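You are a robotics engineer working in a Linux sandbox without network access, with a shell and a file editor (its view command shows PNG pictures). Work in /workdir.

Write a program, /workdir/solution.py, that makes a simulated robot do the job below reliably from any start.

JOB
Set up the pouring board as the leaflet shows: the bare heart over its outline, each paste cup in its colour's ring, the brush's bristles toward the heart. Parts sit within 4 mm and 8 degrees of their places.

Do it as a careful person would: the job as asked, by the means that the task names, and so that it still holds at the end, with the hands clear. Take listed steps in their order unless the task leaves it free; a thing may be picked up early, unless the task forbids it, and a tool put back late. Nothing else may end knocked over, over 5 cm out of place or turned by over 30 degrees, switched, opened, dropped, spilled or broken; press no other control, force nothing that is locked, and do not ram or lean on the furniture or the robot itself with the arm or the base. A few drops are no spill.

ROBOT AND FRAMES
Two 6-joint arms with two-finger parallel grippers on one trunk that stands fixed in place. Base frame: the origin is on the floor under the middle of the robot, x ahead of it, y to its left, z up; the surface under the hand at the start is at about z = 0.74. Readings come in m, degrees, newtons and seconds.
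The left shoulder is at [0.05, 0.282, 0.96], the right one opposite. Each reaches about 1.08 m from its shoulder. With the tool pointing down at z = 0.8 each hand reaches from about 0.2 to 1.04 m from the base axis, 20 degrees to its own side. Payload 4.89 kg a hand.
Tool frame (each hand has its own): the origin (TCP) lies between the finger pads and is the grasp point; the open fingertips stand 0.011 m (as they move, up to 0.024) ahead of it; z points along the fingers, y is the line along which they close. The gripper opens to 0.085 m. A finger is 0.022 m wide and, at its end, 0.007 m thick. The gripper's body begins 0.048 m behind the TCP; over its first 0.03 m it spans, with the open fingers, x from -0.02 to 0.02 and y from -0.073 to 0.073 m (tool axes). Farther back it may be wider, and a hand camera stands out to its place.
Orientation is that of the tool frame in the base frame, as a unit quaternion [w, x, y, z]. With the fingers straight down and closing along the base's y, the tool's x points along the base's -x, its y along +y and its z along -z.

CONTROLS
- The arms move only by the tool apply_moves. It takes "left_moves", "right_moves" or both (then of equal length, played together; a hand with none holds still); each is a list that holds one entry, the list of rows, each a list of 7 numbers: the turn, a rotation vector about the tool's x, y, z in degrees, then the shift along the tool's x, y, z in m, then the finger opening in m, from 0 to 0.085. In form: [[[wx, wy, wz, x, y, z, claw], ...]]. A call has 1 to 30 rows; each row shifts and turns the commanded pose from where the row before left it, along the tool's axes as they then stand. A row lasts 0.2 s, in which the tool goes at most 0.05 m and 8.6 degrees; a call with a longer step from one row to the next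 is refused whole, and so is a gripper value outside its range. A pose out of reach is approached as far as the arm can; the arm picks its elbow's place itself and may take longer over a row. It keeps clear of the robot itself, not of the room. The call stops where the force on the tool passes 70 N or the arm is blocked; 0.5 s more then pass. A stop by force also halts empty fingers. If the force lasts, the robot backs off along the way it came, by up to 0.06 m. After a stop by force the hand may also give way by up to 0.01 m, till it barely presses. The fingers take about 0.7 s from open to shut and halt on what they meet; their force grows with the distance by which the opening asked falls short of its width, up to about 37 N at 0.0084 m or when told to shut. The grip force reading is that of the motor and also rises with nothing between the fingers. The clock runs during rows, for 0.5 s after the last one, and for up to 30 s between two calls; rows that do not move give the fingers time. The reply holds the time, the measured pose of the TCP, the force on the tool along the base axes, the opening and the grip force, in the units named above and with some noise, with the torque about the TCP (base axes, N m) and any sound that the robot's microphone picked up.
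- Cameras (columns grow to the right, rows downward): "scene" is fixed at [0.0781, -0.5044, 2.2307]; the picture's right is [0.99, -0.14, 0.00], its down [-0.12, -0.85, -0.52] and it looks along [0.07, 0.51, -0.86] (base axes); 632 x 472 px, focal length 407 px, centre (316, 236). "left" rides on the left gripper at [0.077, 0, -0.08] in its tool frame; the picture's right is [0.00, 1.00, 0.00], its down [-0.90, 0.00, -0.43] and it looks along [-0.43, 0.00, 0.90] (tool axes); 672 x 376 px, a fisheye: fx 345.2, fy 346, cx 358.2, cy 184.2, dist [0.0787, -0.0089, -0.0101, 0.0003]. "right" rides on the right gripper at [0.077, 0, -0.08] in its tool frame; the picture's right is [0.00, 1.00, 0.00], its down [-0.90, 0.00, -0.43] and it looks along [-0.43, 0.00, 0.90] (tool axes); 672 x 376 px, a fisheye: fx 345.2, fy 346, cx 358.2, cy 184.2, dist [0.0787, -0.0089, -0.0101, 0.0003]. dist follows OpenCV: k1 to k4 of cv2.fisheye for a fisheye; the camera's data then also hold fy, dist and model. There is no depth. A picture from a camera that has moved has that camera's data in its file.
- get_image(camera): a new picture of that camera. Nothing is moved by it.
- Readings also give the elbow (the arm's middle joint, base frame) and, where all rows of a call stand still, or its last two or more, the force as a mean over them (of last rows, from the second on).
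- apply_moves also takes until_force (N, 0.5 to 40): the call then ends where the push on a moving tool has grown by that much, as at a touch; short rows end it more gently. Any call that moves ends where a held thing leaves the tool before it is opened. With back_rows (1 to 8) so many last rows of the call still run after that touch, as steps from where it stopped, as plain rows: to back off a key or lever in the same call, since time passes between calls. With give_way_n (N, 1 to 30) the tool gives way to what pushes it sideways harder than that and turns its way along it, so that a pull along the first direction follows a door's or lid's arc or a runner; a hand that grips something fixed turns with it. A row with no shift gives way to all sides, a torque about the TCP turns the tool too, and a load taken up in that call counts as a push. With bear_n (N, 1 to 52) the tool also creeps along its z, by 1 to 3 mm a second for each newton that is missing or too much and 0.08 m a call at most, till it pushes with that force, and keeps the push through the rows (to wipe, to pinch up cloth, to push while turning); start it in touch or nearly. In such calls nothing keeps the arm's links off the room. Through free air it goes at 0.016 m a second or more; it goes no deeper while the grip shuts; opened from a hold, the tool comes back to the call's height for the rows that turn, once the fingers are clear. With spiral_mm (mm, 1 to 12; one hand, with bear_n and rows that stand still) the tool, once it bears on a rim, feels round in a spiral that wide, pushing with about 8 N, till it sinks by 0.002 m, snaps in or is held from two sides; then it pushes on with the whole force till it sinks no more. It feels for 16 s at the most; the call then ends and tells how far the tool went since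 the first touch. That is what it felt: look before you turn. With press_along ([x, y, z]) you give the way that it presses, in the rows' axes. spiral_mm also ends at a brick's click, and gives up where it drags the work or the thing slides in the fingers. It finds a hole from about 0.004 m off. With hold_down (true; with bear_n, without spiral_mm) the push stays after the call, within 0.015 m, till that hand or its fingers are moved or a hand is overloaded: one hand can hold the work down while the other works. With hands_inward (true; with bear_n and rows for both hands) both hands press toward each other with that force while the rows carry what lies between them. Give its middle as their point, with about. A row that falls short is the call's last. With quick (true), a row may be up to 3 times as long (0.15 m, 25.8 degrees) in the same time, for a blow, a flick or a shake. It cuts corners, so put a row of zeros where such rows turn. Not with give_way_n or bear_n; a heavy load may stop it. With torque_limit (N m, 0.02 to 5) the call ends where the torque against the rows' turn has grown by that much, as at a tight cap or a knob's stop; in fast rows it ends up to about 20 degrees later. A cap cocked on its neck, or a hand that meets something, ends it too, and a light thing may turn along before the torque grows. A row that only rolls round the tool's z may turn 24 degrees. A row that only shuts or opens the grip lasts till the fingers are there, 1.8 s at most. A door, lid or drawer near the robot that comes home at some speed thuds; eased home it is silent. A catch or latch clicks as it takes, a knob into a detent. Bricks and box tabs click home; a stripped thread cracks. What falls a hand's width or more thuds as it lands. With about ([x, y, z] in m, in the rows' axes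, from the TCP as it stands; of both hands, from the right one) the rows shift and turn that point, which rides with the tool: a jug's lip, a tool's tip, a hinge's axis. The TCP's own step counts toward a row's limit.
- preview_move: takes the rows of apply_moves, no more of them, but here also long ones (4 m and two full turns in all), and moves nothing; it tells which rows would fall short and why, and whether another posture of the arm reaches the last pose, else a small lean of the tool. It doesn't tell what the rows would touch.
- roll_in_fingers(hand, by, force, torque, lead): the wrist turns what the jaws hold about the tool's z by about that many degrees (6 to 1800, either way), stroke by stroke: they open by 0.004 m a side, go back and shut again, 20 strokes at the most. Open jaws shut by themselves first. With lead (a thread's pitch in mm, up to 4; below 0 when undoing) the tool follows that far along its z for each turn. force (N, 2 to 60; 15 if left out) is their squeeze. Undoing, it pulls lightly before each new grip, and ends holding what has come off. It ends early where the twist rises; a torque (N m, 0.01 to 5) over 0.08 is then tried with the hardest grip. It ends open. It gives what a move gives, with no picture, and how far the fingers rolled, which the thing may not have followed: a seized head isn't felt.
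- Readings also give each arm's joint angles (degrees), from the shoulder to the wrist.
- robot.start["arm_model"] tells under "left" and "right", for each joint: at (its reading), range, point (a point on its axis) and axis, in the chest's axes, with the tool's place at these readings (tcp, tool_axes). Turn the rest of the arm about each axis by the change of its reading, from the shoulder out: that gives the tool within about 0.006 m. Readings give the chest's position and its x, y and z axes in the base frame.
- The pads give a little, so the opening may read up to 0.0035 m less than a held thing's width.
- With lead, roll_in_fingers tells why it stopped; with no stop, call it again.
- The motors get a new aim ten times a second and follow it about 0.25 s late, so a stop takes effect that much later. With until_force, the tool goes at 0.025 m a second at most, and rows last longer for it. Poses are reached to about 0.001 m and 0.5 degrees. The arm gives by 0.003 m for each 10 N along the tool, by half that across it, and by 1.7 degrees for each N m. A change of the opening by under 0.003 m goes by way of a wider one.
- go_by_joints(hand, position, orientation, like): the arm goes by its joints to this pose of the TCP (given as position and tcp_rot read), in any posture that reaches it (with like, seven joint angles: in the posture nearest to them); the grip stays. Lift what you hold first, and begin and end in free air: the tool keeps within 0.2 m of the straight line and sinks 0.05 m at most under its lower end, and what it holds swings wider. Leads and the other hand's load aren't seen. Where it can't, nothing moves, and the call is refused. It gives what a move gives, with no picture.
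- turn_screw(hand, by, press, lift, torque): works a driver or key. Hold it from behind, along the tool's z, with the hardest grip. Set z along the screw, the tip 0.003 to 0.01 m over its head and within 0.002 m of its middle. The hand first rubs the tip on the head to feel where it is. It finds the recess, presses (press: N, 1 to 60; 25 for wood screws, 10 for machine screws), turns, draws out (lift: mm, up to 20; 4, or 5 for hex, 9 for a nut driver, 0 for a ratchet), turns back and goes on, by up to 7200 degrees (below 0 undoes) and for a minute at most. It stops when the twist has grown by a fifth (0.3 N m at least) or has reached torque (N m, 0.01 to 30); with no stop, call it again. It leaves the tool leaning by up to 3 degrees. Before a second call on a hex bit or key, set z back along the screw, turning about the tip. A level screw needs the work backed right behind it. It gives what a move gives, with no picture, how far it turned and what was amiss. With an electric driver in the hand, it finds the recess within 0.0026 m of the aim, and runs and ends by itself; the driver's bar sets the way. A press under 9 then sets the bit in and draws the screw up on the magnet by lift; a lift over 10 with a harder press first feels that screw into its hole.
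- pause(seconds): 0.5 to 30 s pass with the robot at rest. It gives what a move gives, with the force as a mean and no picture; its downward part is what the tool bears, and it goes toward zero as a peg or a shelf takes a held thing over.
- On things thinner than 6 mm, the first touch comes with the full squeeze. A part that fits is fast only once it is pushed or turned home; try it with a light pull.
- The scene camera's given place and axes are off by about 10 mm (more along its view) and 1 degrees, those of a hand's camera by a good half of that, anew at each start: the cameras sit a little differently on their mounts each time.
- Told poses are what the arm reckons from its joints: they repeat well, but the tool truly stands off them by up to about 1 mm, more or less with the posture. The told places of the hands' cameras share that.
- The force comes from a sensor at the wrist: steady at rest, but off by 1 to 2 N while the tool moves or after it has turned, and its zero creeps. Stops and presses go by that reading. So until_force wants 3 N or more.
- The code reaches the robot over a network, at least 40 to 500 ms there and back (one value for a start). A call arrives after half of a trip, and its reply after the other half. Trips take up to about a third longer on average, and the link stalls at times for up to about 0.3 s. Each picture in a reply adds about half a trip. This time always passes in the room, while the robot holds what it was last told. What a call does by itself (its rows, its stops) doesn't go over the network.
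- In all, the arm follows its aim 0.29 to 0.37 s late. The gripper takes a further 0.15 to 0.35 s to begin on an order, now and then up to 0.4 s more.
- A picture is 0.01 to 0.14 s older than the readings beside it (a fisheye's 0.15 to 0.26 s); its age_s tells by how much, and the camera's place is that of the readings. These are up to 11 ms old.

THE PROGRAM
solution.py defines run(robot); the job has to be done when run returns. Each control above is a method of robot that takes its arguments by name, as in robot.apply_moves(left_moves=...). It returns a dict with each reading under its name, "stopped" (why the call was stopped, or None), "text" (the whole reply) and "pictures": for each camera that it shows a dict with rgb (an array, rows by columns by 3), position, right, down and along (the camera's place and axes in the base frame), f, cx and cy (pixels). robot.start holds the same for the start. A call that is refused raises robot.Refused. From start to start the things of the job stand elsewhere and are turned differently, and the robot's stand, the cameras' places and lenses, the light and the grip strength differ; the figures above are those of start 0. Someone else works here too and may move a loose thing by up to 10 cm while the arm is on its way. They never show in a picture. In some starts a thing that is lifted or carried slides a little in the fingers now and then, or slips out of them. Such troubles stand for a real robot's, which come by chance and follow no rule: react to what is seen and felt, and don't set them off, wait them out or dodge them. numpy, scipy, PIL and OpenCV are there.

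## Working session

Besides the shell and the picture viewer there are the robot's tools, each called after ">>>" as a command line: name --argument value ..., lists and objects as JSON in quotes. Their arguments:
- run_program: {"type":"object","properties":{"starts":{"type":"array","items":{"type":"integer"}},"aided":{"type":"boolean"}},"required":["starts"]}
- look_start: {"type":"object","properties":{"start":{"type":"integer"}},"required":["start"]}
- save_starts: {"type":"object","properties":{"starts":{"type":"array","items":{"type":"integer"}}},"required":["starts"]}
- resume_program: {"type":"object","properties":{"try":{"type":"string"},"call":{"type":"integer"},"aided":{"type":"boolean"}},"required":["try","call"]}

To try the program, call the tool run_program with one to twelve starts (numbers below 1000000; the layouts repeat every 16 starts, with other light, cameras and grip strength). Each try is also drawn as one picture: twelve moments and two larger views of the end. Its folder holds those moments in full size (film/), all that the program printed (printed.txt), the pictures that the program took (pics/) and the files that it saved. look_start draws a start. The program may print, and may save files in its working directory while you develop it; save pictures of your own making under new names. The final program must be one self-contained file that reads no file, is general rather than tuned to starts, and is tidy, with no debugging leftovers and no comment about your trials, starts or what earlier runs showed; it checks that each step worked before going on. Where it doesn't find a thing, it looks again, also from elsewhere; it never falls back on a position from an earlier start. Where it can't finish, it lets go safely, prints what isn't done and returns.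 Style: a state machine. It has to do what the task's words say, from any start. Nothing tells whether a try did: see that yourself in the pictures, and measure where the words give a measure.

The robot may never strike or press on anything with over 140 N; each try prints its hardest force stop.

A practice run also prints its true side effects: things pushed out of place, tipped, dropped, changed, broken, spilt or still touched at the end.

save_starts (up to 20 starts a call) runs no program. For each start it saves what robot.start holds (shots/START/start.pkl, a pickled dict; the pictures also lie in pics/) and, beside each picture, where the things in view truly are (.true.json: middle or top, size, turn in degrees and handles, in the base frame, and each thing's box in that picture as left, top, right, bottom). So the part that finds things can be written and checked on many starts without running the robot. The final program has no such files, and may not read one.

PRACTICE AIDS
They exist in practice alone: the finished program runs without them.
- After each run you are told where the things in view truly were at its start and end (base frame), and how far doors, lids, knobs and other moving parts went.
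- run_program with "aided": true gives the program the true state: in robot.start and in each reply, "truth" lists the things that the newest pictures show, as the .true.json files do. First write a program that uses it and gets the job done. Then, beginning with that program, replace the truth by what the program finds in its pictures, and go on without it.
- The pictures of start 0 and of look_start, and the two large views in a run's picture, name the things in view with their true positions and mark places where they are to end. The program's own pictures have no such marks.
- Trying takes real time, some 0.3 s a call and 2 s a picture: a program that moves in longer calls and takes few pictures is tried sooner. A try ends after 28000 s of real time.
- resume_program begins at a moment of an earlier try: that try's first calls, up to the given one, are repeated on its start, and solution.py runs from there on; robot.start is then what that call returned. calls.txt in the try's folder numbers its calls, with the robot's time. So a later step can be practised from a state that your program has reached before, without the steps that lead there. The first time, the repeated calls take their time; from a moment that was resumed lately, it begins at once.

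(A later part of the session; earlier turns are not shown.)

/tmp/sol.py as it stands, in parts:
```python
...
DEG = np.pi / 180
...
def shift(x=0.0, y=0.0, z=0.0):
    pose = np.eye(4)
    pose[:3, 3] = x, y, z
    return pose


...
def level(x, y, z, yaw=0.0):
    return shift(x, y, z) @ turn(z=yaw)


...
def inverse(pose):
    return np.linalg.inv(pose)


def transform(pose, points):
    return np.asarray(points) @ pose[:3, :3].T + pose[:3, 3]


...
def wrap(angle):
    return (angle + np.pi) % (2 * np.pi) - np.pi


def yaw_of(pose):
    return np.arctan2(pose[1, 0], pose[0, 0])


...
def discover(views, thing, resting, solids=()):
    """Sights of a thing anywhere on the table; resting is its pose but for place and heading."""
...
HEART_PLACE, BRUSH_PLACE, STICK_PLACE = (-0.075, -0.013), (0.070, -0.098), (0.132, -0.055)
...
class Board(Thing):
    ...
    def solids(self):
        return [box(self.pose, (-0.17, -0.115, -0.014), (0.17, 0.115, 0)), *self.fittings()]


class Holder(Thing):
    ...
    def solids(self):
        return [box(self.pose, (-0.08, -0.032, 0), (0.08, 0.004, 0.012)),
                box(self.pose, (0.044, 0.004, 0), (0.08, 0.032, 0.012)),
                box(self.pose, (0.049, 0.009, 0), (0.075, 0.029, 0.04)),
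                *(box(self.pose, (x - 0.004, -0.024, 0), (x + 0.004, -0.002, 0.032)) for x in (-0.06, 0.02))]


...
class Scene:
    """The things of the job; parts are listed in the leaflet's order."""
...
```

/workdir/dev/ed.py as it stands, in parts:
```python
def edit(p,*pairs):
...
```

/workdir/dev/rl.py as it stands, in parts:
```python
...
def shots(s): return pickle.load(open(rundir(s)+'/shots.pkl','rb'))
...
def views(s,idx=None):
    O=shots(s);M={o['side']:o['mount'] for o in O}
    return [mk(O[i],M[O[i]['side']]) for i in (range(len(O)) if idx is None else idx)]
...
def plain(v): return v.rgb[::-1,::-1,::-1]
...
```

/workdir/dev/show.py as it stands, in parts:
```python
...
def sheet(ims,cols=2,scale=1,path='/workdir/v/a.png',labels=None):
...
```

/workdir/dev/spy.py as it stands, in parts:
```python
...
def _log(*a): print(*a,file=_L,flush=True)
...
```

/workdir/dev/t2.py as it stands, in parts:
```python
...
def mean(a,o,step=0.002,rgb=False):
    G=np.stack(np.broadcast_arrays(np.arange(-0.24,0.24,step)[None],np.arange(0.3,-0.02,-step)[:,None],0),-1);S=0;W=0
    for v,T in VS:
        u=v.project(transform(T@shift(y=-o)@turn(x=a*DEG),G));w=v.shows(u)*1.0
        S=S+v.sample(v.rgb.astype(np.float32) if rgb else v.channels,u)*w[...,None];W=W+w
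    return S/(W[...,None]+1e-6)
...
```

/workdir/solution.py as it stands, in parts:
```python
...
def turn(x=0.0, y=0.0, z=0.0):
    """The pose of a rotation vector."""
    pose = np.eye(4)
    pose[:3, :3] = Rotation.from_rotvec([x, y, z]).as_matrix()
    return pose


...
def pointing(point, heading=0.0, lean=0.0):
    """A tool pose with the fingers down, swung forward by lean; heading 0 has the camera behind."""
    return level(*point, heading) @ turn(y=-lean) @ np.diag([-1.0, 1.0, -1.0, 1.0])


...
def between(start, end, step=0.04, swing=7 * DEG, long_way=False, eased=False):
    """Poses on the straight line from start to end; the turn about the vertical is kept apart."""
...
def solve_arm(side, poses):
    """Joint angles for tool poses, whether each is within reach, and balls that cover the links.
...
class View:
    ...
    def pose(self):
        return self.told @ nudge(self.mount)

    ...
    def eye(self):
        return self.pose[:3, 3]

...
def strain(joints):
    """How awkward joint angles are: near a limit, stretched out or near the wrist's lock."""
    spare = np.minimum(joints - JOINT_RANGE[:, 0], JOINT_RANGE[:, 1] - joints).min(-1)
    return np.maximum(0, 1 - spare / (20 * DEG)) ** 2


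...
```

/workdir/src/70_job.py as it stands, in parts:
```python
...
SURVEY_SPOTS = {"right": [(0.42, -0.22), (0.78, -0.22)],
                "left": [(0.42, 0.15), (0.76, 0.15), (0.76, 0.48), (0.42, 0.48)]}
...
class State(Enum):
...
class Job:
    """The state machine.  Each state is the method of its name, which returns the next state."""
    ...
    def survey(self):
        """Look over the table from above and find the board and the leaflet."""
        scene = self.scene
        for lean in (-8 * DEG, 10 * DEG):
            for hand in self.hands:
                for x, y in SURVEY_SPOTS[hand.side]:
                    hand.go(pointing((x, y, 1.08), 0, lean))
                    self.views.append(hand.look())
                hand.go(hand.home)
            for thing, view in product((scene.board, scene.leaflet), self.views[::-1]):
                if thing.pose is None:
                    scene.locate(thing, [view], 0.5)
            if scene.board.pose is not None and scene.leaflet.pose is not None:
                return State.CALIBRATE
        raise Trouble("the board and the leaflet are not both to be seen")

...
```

View /workdir/v/a.png

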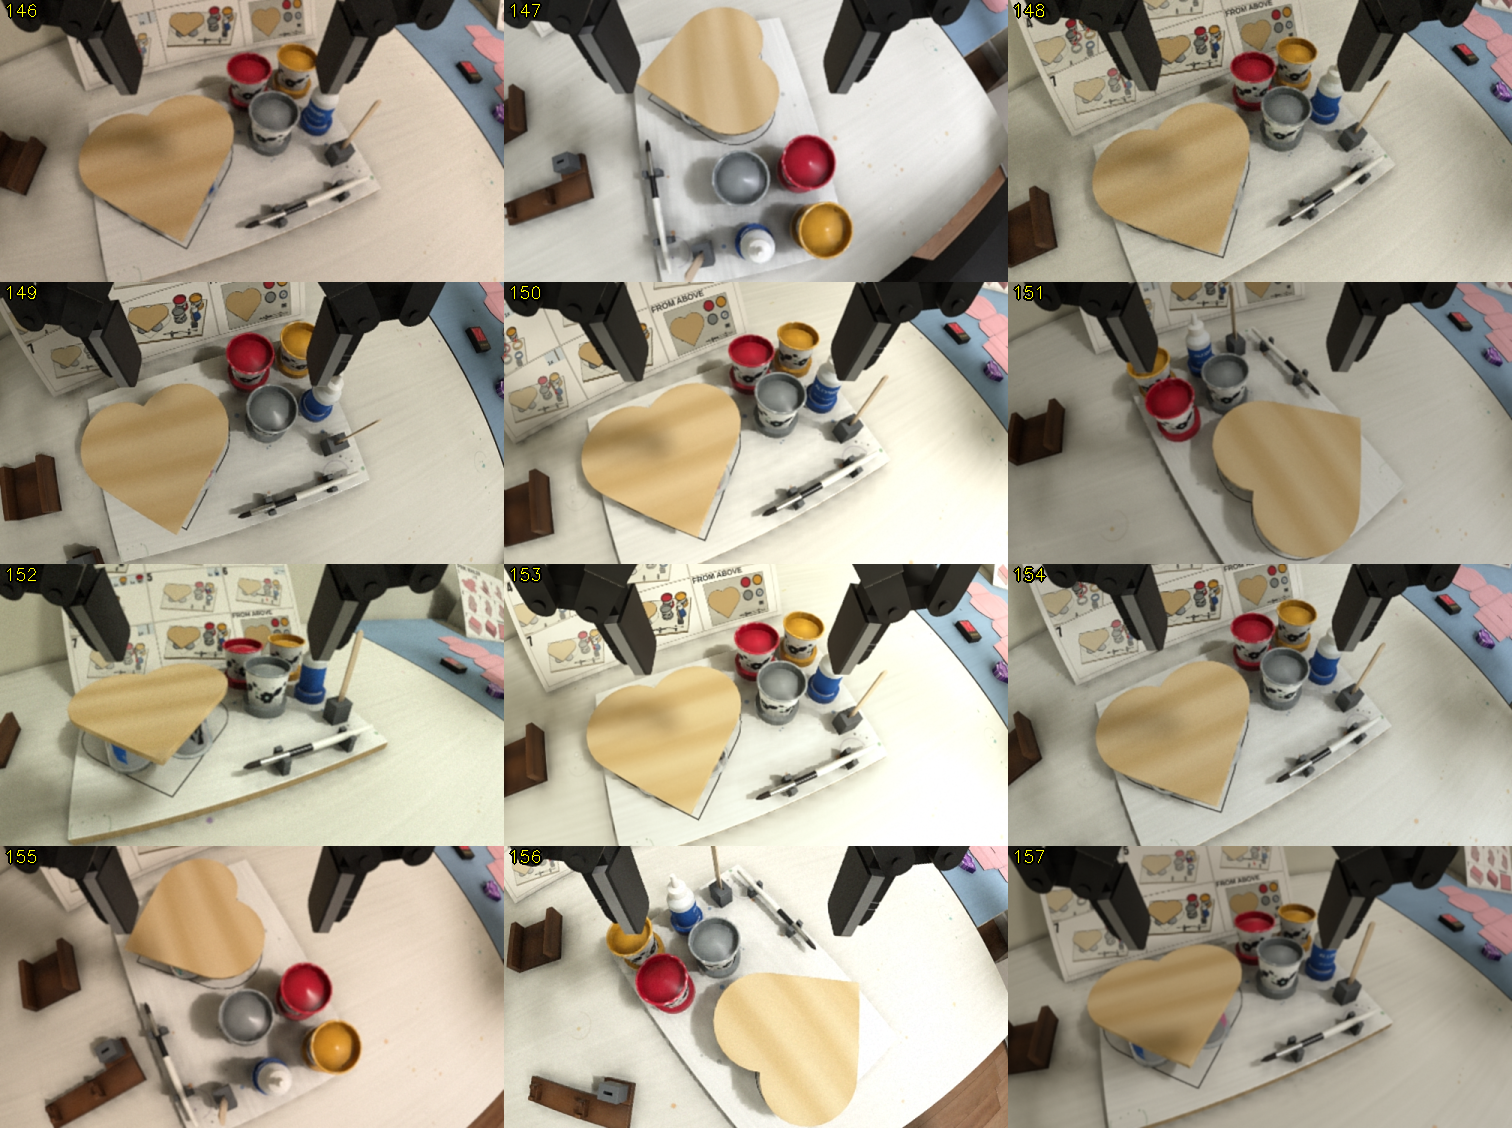

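```bash
cd /workdir/dev; cat > g11.py <<'EOF'
from rl import *
import os,collections
L=collections.defaultdict(list);rows=[]
for d in sorted(glob.glob('/workdir/runs/02[678]*')+glob.glob('/workdir/runs/017*')):
    r=os.path.basename(d);O=shots(r);s=int(r.split('start')[1]);last={}
    for o in O:
        for t in o['truth'] or []: last[t['name']]=t
    B=O[17]['things']['board'];L[s%16].append(yaw_of(B))
    b=last['pouring board'];t=[t for n,t in last.items() if 'stir' in n][0]
    C=[o for o in O if o['tag']=='check stir stick'];I=O[-1]['things']['stir stick']
    if C: rows.append((r,s,b,t,B,I,C[0]['things']['stir stick']))
yaw={k:np.arctan2(np.sin(v).mean(),np.cos(v).mean()) for k,v in L.items()}
print({k:(round(yaw[k]/DEG,2),round(np.std(wrap(np.array(v)-yaw[k]))/DEG,2)) for k,v in sorted(L.items())})
pickle.dump(yaw,open('/tmp/yaws.pkl','wb'))
for r,s,b,t,B,I,T in rows:
    F=inverse(level(*b['centre'],yaw[s%16])@shift(*STICK_PLACE));e=transform(F,t['centre'])[:2]*1000
    G=inverse(B@shift(*STICK_PLACE));m=transform(G@I,(0,0,0.057))[:2]*1000;f=transform(G@I,(0,0,0.005))[:2]*1000
    print(r,'true mid',e.round(1),f'{np.linalg.norm(e):.1f} tilt',t['tilt'],'est mid',m.round(1),'foot',f.round(1))
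EOF
python g11.py
```

```text
{0: (np.float64(170.08), np.float64(0.03)), 1: (np.float64(-89.97), np.float64(0.01)), 2: (np.float64(-88.16), np.float64(0.02)), 3: (np.float64(164.12), np.float64(0.04)), 4: (np.float64(-86.92), np.float64(0.22)), 5: (np.float64(-92.9), np.float64(0.04)), 6: (np.float64(-90.7), np.float64(0.0)), 7: (np.float64(11.68), np.float64(0.03)), 8: (np.float64(-91.19), np.float64(0.05)), 9: (np.float64(-89.98), np.float64(0.03)), 10: (np.float64(-89.99), np.float64(0.02)), 11: (np.float64(-177.96), np.float64(0.04)), 12: (np.float64(15.49), np.float64(0.01)), 13: (np.float64(-92.34), np.float64(0.02)), 14: (np.float64(-3.52), np.float64(0.04)), 15: (np.float64(-90.74), np.float64(0.05))}
017_start100 true mid [2.3 0.7] 2.4 tilt 2 est mid [ 2.6 -3.4] foot [ 1.  -2.1]
017_start101 true mid [ 3.  -0.2] 3.0 tilt 3 est mid [ 2.9 -0.2] foot [-0.3 -0. ]
017_start73 true mid [2.  0.9] 2.2 tilt 1 est mid [0.9 1.8] foot [-0.6  1.6]
017_start76 true mid [ 2.  -0.8] 2.1 tilt 2 est mid [ 1.7 -0.4] foot [ 0.1 -0.5]
017_start77 true mid [ 3.4 -1.5] 3.7 tilt 4 est mid [ 2.1 -0.5] foot [-1.1  0.1]
017_start88 true mid [ 3.2 -0.2] 3.2 tilt 4 est mid [ 3.3 -0. ] foot [0.3 0.2]
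017_start90 true mid [ 2. -0.] 2.0 tilt 2 est mid [1.2 0.3] foot [-0.9  0.4]
017_start91 true mid [2.1 0.2] 2.1 tilt 2 est mid [2.3 0.6] foot [1.2 0.7]
017_start92 true mid [2.2 0.2] 2.2 tilt 2 est mid [1.7 0.4] foot [-0.1  0.7]
017_start94 true mid [ 1.7 -0.9] 1.9 tilt 2 est mid [1.4 0.1] foot [-0.6 -0. ]
017_start95 true mid [ 2.7 -0.3] 2.7 tilt 3 est mid [ 2. -1.] foot [-0.1  0.5]
026_start114 true mid [2.4 1.7] 2.9 tilt 3 est mid [2.6 0.4] foot [-0.4  0.2]
026_start115 true mid [ 2.3 -0.4] 2.3 tilt 2 est mid [2.6 0.2] foot [1.6 0.5]
026_start116 true mid [3.3 0.7] 3.3 tilt 3 est mid [7.8 5.8] foot [5.3 7. ]
026_start117 true mid [1.9 0.7] 2.0 tilt 2 est mid [2.1 0.2] foot [0.2 0.4]
026_start118 true mid [ 1.7 -0.4] 1.7 tilt 3 est mid [ 2.6 -1.3] foot [ 0.1 -1.3]
026_start119 true mid [ 1.6 -0.2] 1.6 tilt 1 est mid [ 1. -0.] foot [-0.3  0.1]
026_start120 true mid [ 2.2 -0.2] 2.2 tilt 3 est mid [ 2.9 -0. ] foot [0.3 0.2]
026_start122 true mid [ 2. -0.] 2.0 tilt 2 est mid [ 1.9 -0.3] foot [-0.   0.9]
026_start123 true mid [2.1 0.2] 2.1 tilt 3 est mid [3.2 0.8] foot [0.8 0.8]
026_start124 true mid [2.5 1.1] 2.7 tilt 2 est mid [2.3 1.4] foot [-0.2  0.9]
026_start125 true mid [ 2.4 -0.6] 2.4 tilt 2 est mid [ 2.4 -0.2] foot [0.  0.1]
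027_start127 true mid [ 2.7 -1.3] 3.0 tilt 2 est mid [ 1.8 -1.2] foot [ 0.5 -1.3]
027_start128 true mid [ 1.6 -0.8] 1.8 tilt 1 est mid [ 1.8 -1.2] foot [ 0.2 -1.6]
027_start129 true mid [ 2.  -0.1] 2.0 tilt 2 est mid [2.6 0.5] foot [0.5 0.7]Traceback (most recent call last):
  File "/workdir/dev/g11.py", line 17, in <module>
    G=inverse(B@shift(*STICK_PLACE));m=transform(G@I,(0,0,0.057))[:2]*1000;f=transform(G@I,(0,0,0.005))[:2]*1000
                                                 ~^~
ValueError: matmul: Input operand 1 does not have enough dimensions (has 0, gufunc core with signature (n?,k),(k,m?)->(n?,m?) requires 1)
```

```bash
cd /workdir; for r in 026_start116 017_start100 027_start132; do echo == $r; grep -o '^  calibrate.*\|^plan.*lean\|B\[[^]]*\]\|STOP.\{30\}\|^!!.\{60\}' runs/$r/log.txt | sed 's/^plan c[0-9]* v[0-9]* t[0-9]* cpu[0-9]*//' | tr '\n' ' ' | cut -c1-1500; echo; done; cd dev; python - <<'EOF'
from rl import *
for r in ('026_start116','017_start100','027_start132'):
    O=shots(r);last=None
    for i,o in enumerate(O):
        for t in o['truth'] or []:
            if t['name']=='pouring board' and (t['centre'],t['yaw'])!=last: last=(t['centre'],t['yaw']);print(r,i,o['tag'],last)
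    print('est',O[17]['things']['board'][:2,3],yaw_of(O[17]['things']['board'])/DEG)
EOF
```

```text
== 026_start116
  calibrate c56 v22 t123 cpu12 22 views [array([ 2.785,  1.97 , -0.689,  0.198,  0.366, -5.253]), array([-1.189,  1.673,  4.873, -2.712, -7.829, -7.764])]  riser cup 1 right lean B[0.2 0.7] B[0.3 0.1]  riser cup 3 left lean B[-0.4  0.3] B[-0.2  0.3]  riser cup 4 left lean B[-0.2  0.4] B[-0.3  0.4]  riser cup 2 right lean B[0. 0.] B[ 0.2 -0.1]  heart left lean B[-0.  -0.4] B[-0.2  0.2]  silver paste cup right lean B[ 0.2 -0. ] B[-0.1  0.1]  gold paste cup right lean B[0.1 0.1] B[-0.2 -0. ]  red paste cup left lean B[-0.3 -0.2] B[-0.3 -0.3]  dropper right lean B[-0.1  0.3] B[0. 0.]  brush left lean B[-0.3 -0. ] B[-0.6  0.2]  stir stick left lean B[-0.3  0.1] B[-0.4 -0.3] B[-0.2 -0.2] B[ 0.4 -0. ] B[ 0.4 -0. ] B[ 0.4 -0. ] B[ 0.4 -0. ] B[ 0.4 -0. ] B[ 0.4 -0. ] 

== 017_start100
  calibrate c56 v22 t146 cpu11 22 views [array([ 2.659, -1.732,  9.092,  2.2  ,  3.734, -6.46 ]), array([-6.05 , -3.148,  6.235, -4.478, -1.901,  3.675])]  riser cup 1 right lean B[-0.3  0.2] B[-0.3  0.1]  riser cup 3 left lean B[-0.4 -0.2] B[-0.4 -0.1]  riser cup 4 left lean B[-0.4 -0.8] B[-0.4 -0.5]  riser cup 2 right lean B[0. 0.] B[0. 0.]  heart left lean B[-0.3  0.2] B[-0.2 -0.2]  silver paste cup right lean B[-0.1  0.2] B[0.  0.6]  gold paste cup right lean B[-0.1  0.2] B[-0.5  0.3]  red paste cup left lean B[0.  0.3] B[-0.  -0.1]  dropper right lean B[-0.4 -0.1] B[-0.3  0.3]  brush left lean B[0.1 0.4] B[-0.2  0.4]  stir stick left lean B[-0.1  0.3] B[ 0.1 -0. ] B[-0.2 -0.2] B[-0.1  0.2] B[-0.1  0.2] B[-0.1  0.2] B[-0.1  0.2] B[-0.1  0.2] B[-0.1  0.2] 

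== 027_start132
  calibrate c56 v22 t140 cpu13 22 views [array([-2.168, -4.124,  4.887, -1.113, -5.599, -4.989]), array([-0.797,  4.732,  1.167,  3.916, -1.647, -1.859])]  riser cup 1 right lean STOP stopped in row 10 (right hand !! carry c71 v25 Trouble('the right arm stopped in row 10 (rig  riser cup 1 right lean B[-0.8  0.2] B[-0.6  0.2]  riser cup 3 left lean STOP stopped in row 11 (left hand) !! carry c127 v37 Trouble('the left arm stopped in row 11 (lef B[0.  0.4]  riser cup 3 left lean B[0.4 0.6] B[0.3 0.4]  riser cup 4 left lean B[0.4 0.4] B[-0.   0.2]  riser cup 2 right lean B[0. 0.] B[-0.3 -0.2]  heart left lean B[-0.4 -0.1] B[ 0.4 -0.1]  silver paste cup right lean B[-0.4  0. ] B[-0.3  0. ]  gold paste cup right lean B[-0.4 -0.1] B[-0.4  0. ]  red paste cup left lean B[0.1 0.1] B[0.  0.2]  dropper right lean B[-0.4 -0.3] B[-0.4  0. ]  brush left lean B[0.4 0.2] B[0.3 0.4]  stir stick left lean B[0.4 0.7] B[0.1 0.7] B[-0.  0.] B[-0.3 -0. ] B[-0.3 -0. ] B[-0.3 -0. ] B[-0.3 -0. ] B[-0.3 -0. ] B[-0.3 -0. ] 

026_start116 0 survey  ([0.797, 0.061, 0.761], -87.0)
est [0.791 0.066] -87.19513297732088
017_start100 0 survey  ([0.797, 0.061, 0.761], -87.0)
est [0.799 0.063] -86.65171077665444
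027_start132 0 survey  ([0.797, 0.061, 0.761], -87.0)
est [0.793 0.064] -86.9161397080108
```

```bash
cd /workdir; for d in runs/02[678]* runs/017*; do echo -n "$(( ${d##*start} % 16 )):$(grep -o '^  survey c[0-9]* v[0-9]*' $d/log.txt | grep -o ' v[0-9]*') "; done | tr -d '\n' | sed 's/: /:/g' | tr ' ' '\n' | sort -n | tr '\n' ' '; cd dev; cat > g12.py <<'EOF'
from rl import *
r='026_start116';V=views(r,range(12))
for v in V: v.mount[:]=0
for k,v in enumerate(V):
    sc=Scene();out=[]
    for th in (sc.board,sc.leaflet):
        S=list(discover([v],th,th.resting,sc.solids()));out.append([f'{s.support:.2f}/{s.seen:.2f}' for s in S])
    print(k,v.side,*out)
sheet([plain(v) for v in V],3,0.7,labels=[str(i) for i in range(12)])
EOF
python g12.py
```

```text
0:v6 0:v6 1:v6 1:v6 2:v6 2:v6 3:v6 3:v6 3:v6 4:v12 4:v12 4:v12 5:v6 5:v6 5:v6 6:v6 6:v6 7:v6 7:v6 8:v6 8:v6 8:v6 9:v6 9:v6 9:v6 10:v6 10:v6 10:v6 11:v6 11:v6 11:v6 12:v6 12:v6 12:v6 12:v6 13:v6 13:v6 13:v6 14:v6 14:v6 14:v6 15:v6 15:v6 15:v6 0 right [] []
1 right ['0.90/1.00'] []
2 left [] []
3 left ['0.88/0.98'] []
4 left ['0.87/0.99'] []
5 left [] []
6 right [] []
7 right ['0.90/1.00'] ['0.67/1.00']
8 left [] []
9 left ['0.90/0.98'] ['0.78/1.00']
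10 left ['0.86/0.93'] []
11 left [] []
```

View /workdir/v/a.png

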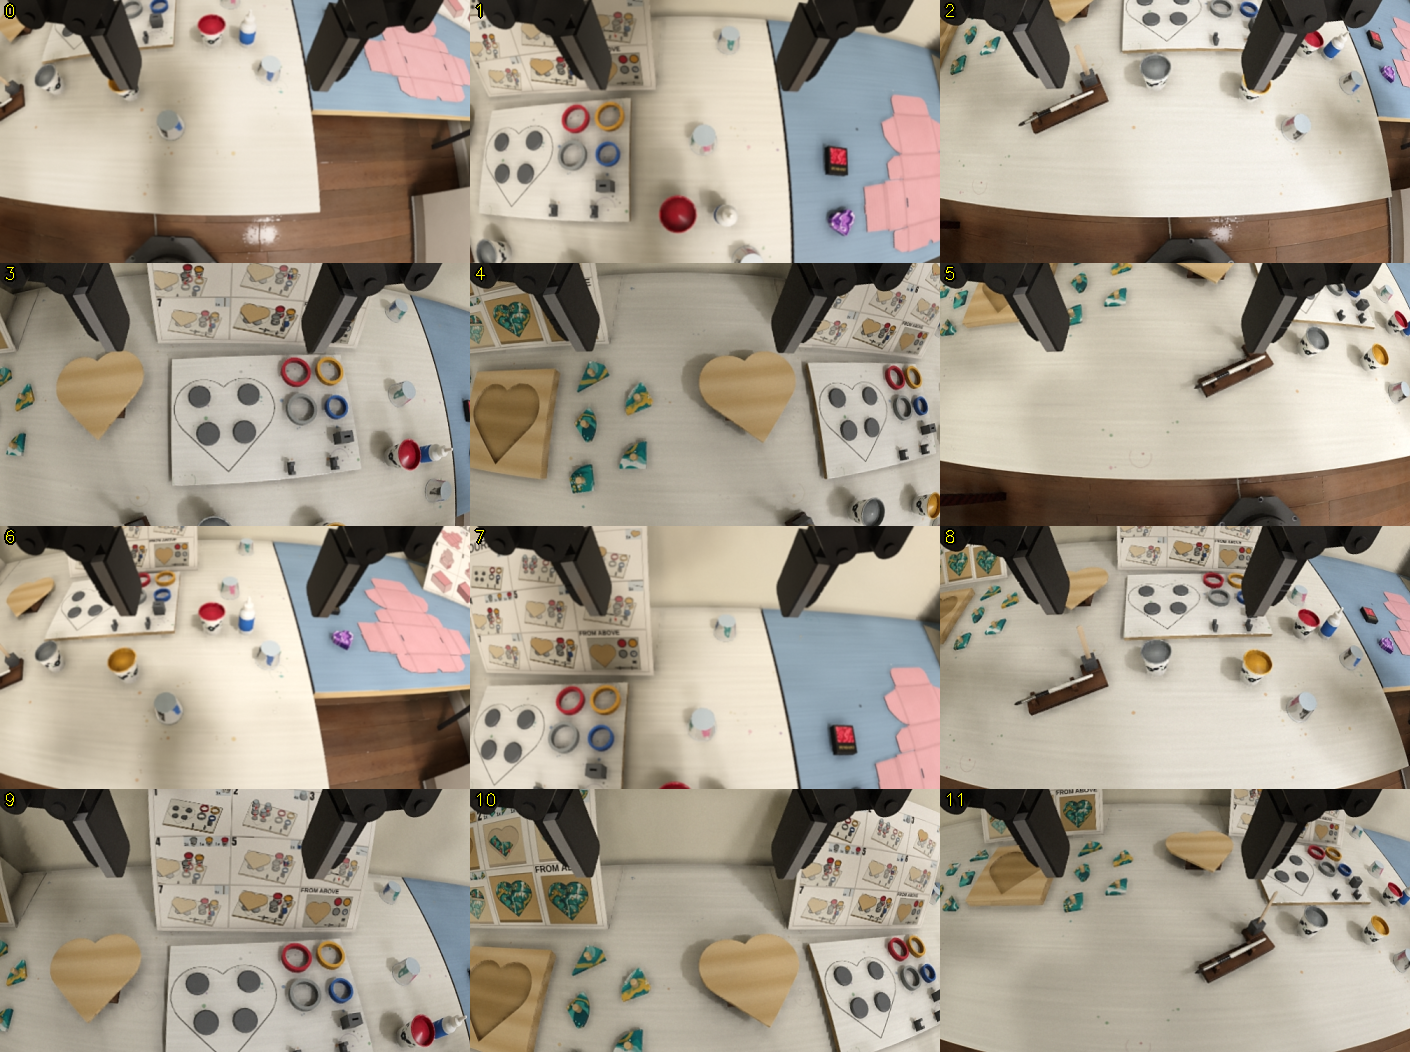

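```bash
cd /workdir; cp solution.py /tmp/solution_029.py; cat > /tmp/e4.py <<'EOF'
import sys; sys.path.insert(0,'dev'); from ed import edit
edit('70_job.py',
('''        for lean in (-8 * DEG, 10 * DEG):
''','''        for heading, lean in np.array([(0, -8), (0, 10), (20, 16)]) * DEG:
'''),
('pointing((x, y, 1.08), 0, lean)','pointing((x, y, 1.08), heading, lean)'))
EOF
python /tmp/e4.py; cd dev; python - <<'EOF'
from rl import *
for side,S in SURVEY_SPOTS.items():
    home=pointing((0.42,0.52*(1 if side=='left' else -1),1.08))
    for hd,ln in ((0,-8),(0,10),(20,16),(-20,16)):
        P=[home]+[pointing((x,y,1.08),hd*DEG,ln*DEG) for x,y in S]+[home]
        D=np.vstack([between(a,b,0.02) for a,b in zip(P,P[1:])]);j,r,b=solve_arm(side,D)
        print(side,hd,ln,r.all(),strain(j).max().round(2),(b[...,2]-b[...,3]).min().round(3))
EOF
cat > nest.py <<'EOF'
_NEST=[(1.2,1.2),(1.2,0.7),(0.6,1.1),(1.8,0.4)];_n=[0]
MOST_TRIES=99
_plan0,_check0=Job.plan,Job.check
def _plan(self):
    for p in self.scene.parts[:-1]: p.seat=np.eye(4)
    st=self.scene.parts[-1];st.seat=None;st.tried=[]
    if _n[0]>=12: return State.FINISH
    a,t=_NEST[(_n[0]+int(self.scene.board.pose[0,3]*1000))%len(_NEST)];_n[0]+=1;st.nestle=shift(a/1000,0,0.0007)@turn(y=t*DEG);st.which=(a,t)
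    return _plan0(self)
def _check(self):
    r=_check0(self);st=self.scene.parts[-1];G=inverse(self.scene.board.pose@st.seats[0])
    t=[t for t in self.robot.truth if 'stir' in t['name']];b=[t for t in self.robot.truth if t['name']=='pouring board']
    if t and b: _log('NEST',*st.which,*(transform(inverse(level(*b[0]['centre'],yaw_of(self.scene.board.pose))@st.seats[0]),t[0]['centre'])[:2]*1000).round(1),t[0]['tilt'],*(transform(G@st.pose,(0,0,0.057))[:2]*1000).round(1),*((G@st.pose)[:2,2]/DEG).round(1),*b[0]['centre'][:2])
    return r
Job.plan,Job.check=_plan,_check
EOF
cd ..; python dev/build.py dev/spy.py dev/nest.py
```

```text
right 0 -8 True 0.0 1.019
right 0 10 True 0.0 1.046
right 20 16 True 0.0 1.05
right -20 16 True 0.0 1.049
left 0 -8 True 0.0 1.018
left 0 10 True 0.0 1.045
left 20 16 True 0.0 1.042
left -20 16 True 0.0 1.044
```

>>> run_program --starts '[149,148,156,152,146,142]' --aided true

```text
start 149: the program ran to its end; ended at 918 s after 330 calls; force stops 0; side effects: none; picture: runs/030_start149/film.png
truly, at the start (base frame, m): pouring board middle [0.641, 0.212, 0.761], turned -93.0 degrees; small riser cup middle [0.452, 0.303, 0.76], turned 11.0 degrees; small riser cup middle [0.378, -0.05, 0.76], turned -131.0 degrees; small riser cup middle [0.886, -0.069, 0.76], turned 27.0 degrees; small riser cup middle [0.772, -0.192, 0.76], turned -154.0 degrees; bare plywood heart middle [0.664, 0.503, 0.775], turned -87.0 degrees; red paste cup middle [0.753, -0.071, 0.768], turned 45.0 degrees; gold paste cup middle [0.512, -0.106, 0.768], turned -120.0 degrees; silver paste cup middle [0.41, 0.097, 0.768], turned -50.0 degrees; alcohol dropper middle [0.906, -0.15, 0.789], turned -28.0 degrees; dabbing brush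 middle [0.513, 0.518, 0.768], turned -88.0 degrees; upright stir stick middle [0.547, 0.435, 0.809], turned -88.0 degrees; brush holder middle [0.526, 0.498, 0.76], turned -88.0 degrees; pendant box middle [0.645, -0.355, 0.748], turned -97.0 degrees; purple heart paperweight middle [0.523, -0.355, 0.748], turned -80.0 degrees; board rest middle [0.669, 0.503, 0.756], turned -95.0 degrees
truly, at the end (base frame, m): pouring board middle [0.642, 0.212, 0.761], turned -93.0 degrees; small riser cup middle [0.452, 0.303, 0.76], turned 11.0 degrees; small riser cup middle [0.378, -0.05, 0.76], turned -131.0 degrees; small riser cup middle [0.886, -0.069, 0.76], turned 27.0 degrees; small riser cup middle [0.772, -0.192, 0.76], turned -154.0 degrees; bare plywood heart middle [0.664, 0.503, 0.775], turned -87.0 degrees; red paste cup middle [0.753, -0.071, 0.768], turned 45.0 degrees; gold paste cup middle [0.512, -0.106, 0.768], turned -120.0 degrees; silver paste cup middle [0.41, 0.097, 0.768], turned -50.0 degrees; alcohol dropper middle [0.906, -0.15, 0.789], turned -28.0 degrees; dabbing brush middle [0.513, 0.518, 0.768], turned -89.0 degrees; upright stir stick middle [0.576, 0.029, 0.768], turned 87.0 degrees; pink mailer left front ear middle [0.466, -0.523, 0.741], turned to -0.0 degrees (shut 90.0, open 0.0); brush holder middle [0.526, 0.498, 0.76], turned -89.0 degrees; pink mailer front wall middle [0.465, -0.63, 0.741], turned to 0.0 degrees (shut 90.0, open 0.0); pink mailer left outer wall middle [0.545, -0.513, 0.741], turned to -0.0 degrees (shut 90.0, open 0.0)
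truly, parts that move: pink mailer left front ear turns from 90 (shut) to 0 (open) degrees: -0 at the start, -0 to -0 on the way, -0 at the end; pink mailer front wall turns from 90 (shut) to 0 (open) degrees: 0 at the start, 0 to 0 on the way, 0 at the end; pink mailer left outer wall turns from 90 (shut) to 0 (open) degrees: -0 at the start, -0 to -0 on the way, -0 at the end; pink mailer left wall top turns from 90 (shut) to 0 (open) degrees: -0 at the start, -0 to -0 on the way, -0 at the end; pink mailer left inner wall turns from 90 (shut) to 0 (open) degrees: -0 at the start, -0 to -0 on the way, -0 at the end
CHECK: the stir stick is not where it was left
Not found: stir stick
Not done: stir stick

start 148: the program ran to its end; ended at 974 s after 428 calls; force stops 0; side effects: none; picture: runs/030_start148/film.png
truly, at the start (base frame, m): pouring board middle [0.797, 0.061, 0.761], turned -87.0 degrees; small riser cup middle [0.623, -0.316, 0.76], turned 54.0 degrees; small riser cup middle [0.505, -0.125, 0.76], turned 128.0 degrees; small riser cup middle [1.059, -0.3, 0.76], turned -29.0 degrees; small riser cup middle [0.838, -0.242, 0.76], turned -105.0 degrees; bare plywood heart middle [0.823, 0.366, 0.775], turned -81.0 degrees; red paste cup middle [0.708, -0.2, 0.768], turned 176.0 degrees; gold paste cup middle [0.582, -0.034, 0.768], turned 143.0 degrees; silver paste cup middle [0.603, 0.154, 0.768], turned -67.0 degrees; alcohol dropper middle [0.705, -0.274, 0.789], turned 86.0 degrees; dabbing brush middle [0.535, 0.343, 0.768], turned -65.0 degrees; upright stir stick middle [0.6, 0.28, 0.809], turned -65.0 degrees; purple heart paperweight middle [0.673, -0.505, 0.748], turned -80.0 degrees; brush holder middle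 [0.555, 0.33, 0.76], turned -65.0 degrees; pink mailer left inner wall middle [0.695, -0.599, 0.741], turned to -0.0 degrees (shut 90.0, open 0.0); pendant box middle [0.795, -0.505, 0.748], turned -97.0 degrees
truly, at the end (base frame, m): pouring board middle [0.798, 0.061, 0.761], turned -86.0 degrees; small riser cup middle [0.623, -0.316, 0.76], turned 54.0 degrees; small riser cup middle [0.505, -0.125, 0.76], turned 128.0 degrees; small riser cup middle [1.059, -0.3, 0.76], turned -29.0 degrees; small riser cup middle [0.838, -0.242, 0.76], turned -105.0 degrees; bare plywood heart middle [0.823, 0.366, 0.775], turned -81.0 degrees; red paste cup middle [0.708, -0.2, 0.768], turned 176.0 degrees; gold paste cup middle [0.582, -0.034, 0.768], turned 143.0 degrees; silver paste cup middle [0.603, 0.154, 0.768], turned -67.0 degrees; alcohol dropper middle [0.705, -0.274, 0.789], turned 86.0 degrees; dabbing brush middle [0.535, 0.343, 0.768], turned -64.0 degrees; upright stir stick middle [0.752, -0.077, 0.811], turned -86.0 degrees; brush holder middle [0.555, 0.33, 0.76], turned -64.0 degrees; pink mailer left front ear middle [0.616, -0.673, 0.741], turned to -0.0 degrees (shut 90.0, open 0.0); purple heart paperweight middle [0.673, -0.505, 0.748], turned -80.0 degrees; pink mailer left inner wall middle [0.695, -0.599, 0.741], turned to -0.0 degrees (shut 90.0, open 0.0)
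truly, parts that move: pink mailer left inner wall turns from 90 (shut) to 0 (open) degrees: -0 at the start, -0 to -0 on the way, -0 at the end; pink mailer left front ear turns from 90 (shut) to 0 (open) degrees: -0 at the start, -0 to -0 on the way, -0 at the end
Not done: stir stick

start 156: the program ran to its end; ended at 1141 s after 454 calls; force stops 0; side effects: none; picture: runs/030_start156/film.png
truly, at the start (base frame, m): pouring board middle [0.648, 0.15, 0.761], turned 15.0 degrees; small riser cup middle [0.926, 0.015, 0.76], turned -19.0 degrees; small riser cup middle [0.896, -0.099, 0.76], turned -154.0 degrees; small riser cup middle [0.89, 0.292, 0.76], turned 101.0 degrees; small riser cup middle [0.903, 0.193, 0.76], turned -64.0 degrees; bare plywood heart middle [0.853, 0.431, 0.775], turned -92.0 degrees; red paste cup middle [0.895, -0.206, 0.768], turned 108.0 degrees; gold paste cup middle [0.737, -0.06, 0.768], turned -179.0 degrees; silver paste cup middle [0.719, -0.199, 0.768], turned -55.0 degrees; alcohol dropper middle [1.051, -0.173, 0.789], turned -22.0 degrees; dabbing brush middle [0.614, 0.437, 0.768], turned -121.0 degrees; upright stir stick middle [0.598, 0.349, 0.809], turned -121.0 degrees; purple heart paperweight middle [0.723, -0.405, 0.748], turned -80.0 degrees; pendant box middle [0.845, -0.405, 0.748], turned -97.0 degrees; brush holder middle [0.614, 0.414, 0.76], turned -121.0 degrees; pink mailer left inner wall middle [0.745, -0.499, 0.741], turned to -0.0 degrees (shut 90.0, open 0.0)
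truly, at the end (base frame, m): pouring board middle [0.648, 0.15, 0.761], turned 15.0 degrees; small riser cup middle [0.926, 0.015, 0.76], turned -19.0 degrees; small riser cup middle [0.896, -0.099, 0.76], turned -154.0 degrees; small riser cup middle [0.89, 0.292, 0.76], turned 101.0 degrees; small riser cup middle [0.903, 0.193, 0.76], turned -64.0 degrees; bare plywood heart middle [0.853, 0.431, 0.775], turned -92.0 degrees; red paste cup middle [0.895, -0.206, 0.768], turned 108.0 degrees; gold paste cup middle [0.737, -0.06, 0.768], turned -179.0 degrees; silver paste cup middle [0.719, -0.199, 0.768], turned -55.0 degrees; alcohol dropper middle [1.051, -0.173, 0.789], turned -22.0 degrees; dabbing brush middle [0.614, 0.437, 0.768], turned -121.0 degrees; upright stir stick middle [0.793, 0.133, 0.811], turned -165.0 degrees; brush holder middle [0.614, 0.414, 0.76], turned -121.0 degrees; pink mailer left front ear middle [0.666, -0.573, 0.741], turned to -0.0 degrees (shut 90.0, open 0.0); pink mailer front wall middle [0.665, -0.68, 0.741], turned to 0.0 degrees (shut 90.0, open 0.0)
truly, parts that move: pink mailer left inner wall turns from 90 (shut) to 0 (open) degrees: -0 at the start, -0 to -0 on the way, -0 at the end; pink mailer left front ear turns from 90 (shut) to 0 (open) degrees: -0 at the start, -0 to -0 on the way, -0 at the end; pink mailer front wall turns from 90 (shut) to 0 (open) degrees: 0 at the start, 0 to 0 on the way, 0 at the end; pink mailer left wall top turns from 90 (shut) to 0 (open) degrees: -0 at the start, -0 to -0 on the way, -0 at the end; pink mailer left outer wall turns from 90 (shut) to 0 (open) degrees: -0 at the start, -0 to -0 on the way, -0 at the end; pink mailer left back ear turns from 90 (shut) to 0 (open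) degrees: 0 at the start, 0 to 0 on the way, 0 at the end; pink mailer left lid wing turns from 90 (shut) to 0 (open) degrees: 0 at the start, 0 to 0 on the way, 0 at the end
GRASP: the left arm stopped in row 8 (left hand): the held thing left the tool; the commanded pose is now the measured one
Not done: stir stick

start 152: the program ran to its end; ended at 988 s after 431 calls; force stops 0; side effects: none; picture: runs/030_start152/film.png
truly, at the start (base frame, m): pouring board middle [0.706, 0.167, 0.761], turned -91.0 degrees; small riser cup middle [0.513, 0.176, 0.76], turned 166.0 degrees; small riser cup middle [0.508, -0.152, 0.76], turned -6.0 degrees; small riser cup middle [0.75, -0.076, 0.76], turned 89.0 degrees; small riser cup middle [0.704, -0.192, 0.76], turned -91.0 degrees; bare plywood heart middle [0.757, 0.484, 0.775], turned -83.0 degrees; red paste cup middle [0.787, -0.161, 0.768], turned 61.0 degrees; gold paste cup middle [0.596, -0.177, 0.768], turned -56.0 degrees; silver paste cup middle [0.512, 0.043, 0.768], turned 14.0 degrees; alcohol dropper middle [0.928, -0.115, 0.789], turned -67.0 degrees; dabbing brush middle [0.471, 0.395, 0.768], turned -76.0 degrees; upright stir stick middle [0.522, 0.321, 0.809], turned -76.0 degrees; brush holder middle [0.489, 0.379, 0.76], turned -76.0 degrees; purple heart paperweight middle [0.573, -0.405, 0.748], turned -80.0 degrees; pendant box middle [0.695, -0.405, 0.748], turned -97.0 degrees; pink mailer left inner wall middle [0.595, -0.499, 0.741], turned to -0.0 degrees (shut 90.0, open 0.0)
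truly, at the end (base frame, m): pouring board middle [0.707, 0.167, 0.761], turned -91.0 degrees; small riser cup middle [0.513, 0.176, 0.76], turned 166.0 degrees; small riser cup middle [0.508, -0.152, 0.76], turned -6.0 degrees; small riser cup middle [0.75, -0.076, 0.76], turned 89.0 degrees; small riser cup middle [0.704, -0.192, 0.76], turned -91.0 degrees; bare plywood heart middle [0.757, 0.484, 0.775], turned -83.0 degrees; red paste cup middle [0.787, -0.161, 0.768], turned 61.0 degrees; gold paste cup middle [0.596, -0.177, 0.768], turned -56.0 degrees; silver paste cup middle [0.512, 0.043, 0.768], turned 14.0 degrees; alcohol dropper middle [0.928, -0.115, 0.789], turned -67.0 degrees; dabbing brush middle [0.472, 0.395, 0.768], turned -76.0 degrees; upright stir stick middle [0.65, 0.033, 0.811], turned -91.0 degrees; pink mailer left front ear middle [0.516, -0.573, 0.741], turned to -0.0 degrees (shut 90.0, open 0.0); brush holder middle [0.489, 0.379, 0.76], turned -76.0 degrees; pink mailer left wall top middle [0.595, -0.53, 0.741], turned to -0.0 degrees (shut 90.0, open 0.0); pink mailer left inner wall middle [0.595, -0.499, 0.741], turned to -0.0 degrees (shut 90.0, open 0.0)
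truly, parts that move: pink mailer left inner wall turns from 90 (shut) to 0 (open) degrees: -0 at the start, -0 to -0 on the way, -0 at the end; pink mailer left front ear turns from 90 (shut) to 0 (open) degrees: -0 at the start, -0 to -0 on the way, -0 at the end; pink mailer left wall top turns from 90 (shut) to 0 (open) degrees: -0 at the start, -0 to -0 on the way, -0 at the end; pink mailer left outer wall turns from 90 (shut) to 0 (open) degrees: -0 at the start, -0 to -0 on the way, -0 at the end
Not done: stir stick

start 146: the program ran to its end; ended at 924 s after 434 calls; force stops 0; side effects: none; picture: runs/030_start146/film.png
truly, at the start (base frame, m): pouring board middle [0.719, 0.214, 0.761], turned -88.0 degrees; small riser cup middle [0.553, 0.234, 0.76], turned 100.0 degrees; small riser cup middle [0.543, 0.142, 0.76], turned 24.0 degrees; small riser cup middle [0.676, -0.031, 0.76], turned 175.0 degrees; small riser cup middle [0.616, -0.164, 0.76], turned -24.0 degrees; bare plywood heart middle [0.797, 0.527, 0.775], turned -109.0 degrees; red paste cup middle [0.463, -0.165, 0.768], turned 127.0 degrees; gold paste cup middle [0.539, -0.048, 0.768], turned 15.0 degrees; silver paste cup middle [0.957, -0.149, 0.768], turned -123.0 degrees; alcohol dropper middle [0.788, -0.104, 0.789], turned 177.0 degrees; dabbing brush middle [0.509, 0.46, 0.768], turned -95.0 degrees; upright stir stick middle [0.532, 0.374, 0.809], turned -95.0 degrees; purple heart paperweight middle [0.623, -0.355, 0.748], turned -80.0 degrees; pendant box middle [0.745, -0.355, 0.748], turned -97.0 degrees; pink mailer left inner wall middle [0.645, -0.449, 0.741], turned to -0.0 degrees (shut 90.0, open 0.0); brush holder middle [0.519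, 0.439, 0.76], turned -95.0 degrees
truly, at the end (base frame, m): pouring board middle [0.72, 0.214, 0.761], turned -88.0 degrees; small riser cup middle [0.553, 0.234, 0.76], turned 100.0 degrees; small riser cup middle [0.543, 0.142, 0.76], turned 24.0 degrees; small riser cup middle [0.676, -0.031, 0.76], turned 175.0 degrees; small riser cup middle [0.616, -0.164, 0.76], turned -24.0 degrees; bare plywood heart middle [0.797, 0.527, 0.775], turned -109.0 degrees; red paste cup middle [0.463, -0.165, 0.768], turned 127.0 degrees; gold paste cup middle [0.539, -0.048, 0.768], turned 15.0 degrees; silver paste cup middle [0.957, -0.149, 0.768], turned -123.0 degrees; alcohol dropper middle [0.788, -0.104, 0.789], turned 177.0 degrees; dabbing brush middle [0.509, 0.46, 0.768], turned -95.0 degrees; upright stir stick middle [0.67, 0.078, 0.811], turned -88.0 degrees; brush holder middle [0.519, 0.439, 0.76], turned -95.0 degrees; pink mailer left front ear middle [0.566, -0.523, 0.741], turned to -0.0 degrees (shut 90.0, open 0.0); pink mailer front wall middle [0.565, -0.63, 0.741], turned to 0.0 degrees (shut 90.0, open 0.0); pink mailer left outer wall middle [0.645, -0.513, 0.741], turned to -0.0 degrees (shut 90.0, open 0.0)
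truly, parts that move: pink mailer left inner wall turns from 90 (shut) to 0 (open) degrees: -0 at the start, -0 to -0 on the way, -0 at the end; pink mailer left front ear turns from 90 (shut) to 0 (open) degrees: -0 at the start, -0 to -0 on the way, -0 at the end; pink mailer front wall turns from 90 (shut) to 0 (open) degrees: 0 at the start, 0 to 0 on the way, 0 at the end; pink mailer left outer wall turns from 90 (shut) to 0 (open) degrees: -0 at the start, -0 to -0 on the way, -0 at the end; pink mailer left wall top turns from 90 (shut) to 0 (open) degrees: -0 at the start, -0 to -0 on the way, -0 at the end
Not done: stir stick

start 142: the program ran to its end; ended at 810 s after 413 calls; force stops 0; side effects: none; picture: runs/030_start142/film.png
truly, at the start (base frame, m): pouring board middle [0.582, 0.098, 0.761], turned -4.0 degrees; small riser cup middle [0.659, -0.35, 0.76], turned -178.0 degrees; small riser cup middle [0.705, -0.242, 0.76], turned -6.0 degrees; small riser cup middle [0.474, -0.304, 0.76], turned 23.0 degrees; small riser cup middle [0.813, -0.277, 0.76], turned 79.0 degrees; bare plywood heart middle [0.714, 0.354, 0.775], turned -84.0 degrees; red paste cup middle [0.577, -0.129, 0.768], turned -20.0 degrees; gold paste cup middle [0.47, -0.212, 0.768], turned -11.0 degrees; silver paste cup middle [0.733, -0.325, 0.768], turned -85.0 degrees; alcohol dropper middle [0.768, -0.204, 0.789], turned 178.0 degrees; dabbing brush middle [0.473, 0.375, 0.768], turned -87.0 degrees; upright stir stick middle [0.509, 0.292, 0.809], turned -87.0 degrees; board rest middle [0.719, 0.354, 0.756], turned -92.0 degrees; brush holder middle [0.487, 0.355, 0.76], turned -87.0 degrees; pouring leaflet middle [0.92, 0.066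, 0.873], turned -91.0 degrees; purple heart paperweight middle [0.573, -0.505, 0.748], turned -80.0 degrees
truly, at the end (base frame, m): pouring board middle [0.582, 0.098, 0.761], turned -4.0 degrees; small riser cup middle [0.659, -0.35, 0.76], turned -178.0 degrees; small riser cup middle [0.705, -0.242, 0.76], turned -6.0 degrees; small riser cup middle [0.474, -0.304, 0.76], turned 23.0 degrees; small riser cup middle [0.813, -0.277, 0.76], turned 79.0 degrees; bare plywood heart middle [0.714, 0.354, 0.775], turned -84.0 degrees; red paste cup middle [0.577, -0.129, 0.768], turned -20.0 degrees; gold paste cup middle [0.47, -0.212, 0.768], turned -11.0 degrees; silver paste cup middle [0.733, -0.325, 0.768], turned -85.0 degrees; alcohol dropper middle [0.768, -0.204, 0.789], turned 178.0 degrees; dabbing brush middle [0.473, 0.375, 0.768], turned -87.0 degrees; upright stir stick middle [0.712, 0.034, 0.811], turned 176.0 degrees; purple heart paperweight middle [0.573, -0.505, 0.748], turned -80.0 degrees; brush holder middle [0.487, 0.355, 0.76], turned -87.0 degrees; pink mailer left front ear middle [0.516, -0.673, 0.741], turned to -0.0 degrees (shut 90.0, open 0.0); pink mailer left inner wall middle [0.595, -0.599, 0.741], turned to -0.0 degrees (shut 90.0, open 0.0)
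truly, parts that move: pink mailer left front ear turns from 90 (shut) to 0 (open) degrees: -0 at the start, -0 to -0 on the way, -0 at the end; pink mailer left inner wall turns from 90 (shut) to 0 (open) degrees: -0 at the start, -0 to -0 on the way, -0 at the end; pink mailer left wall top turns from 90 (shut) to 0 (open) degrees: -0 at the start, -0 to -0 on the way, -0 at the end
Not done: stir stick
```

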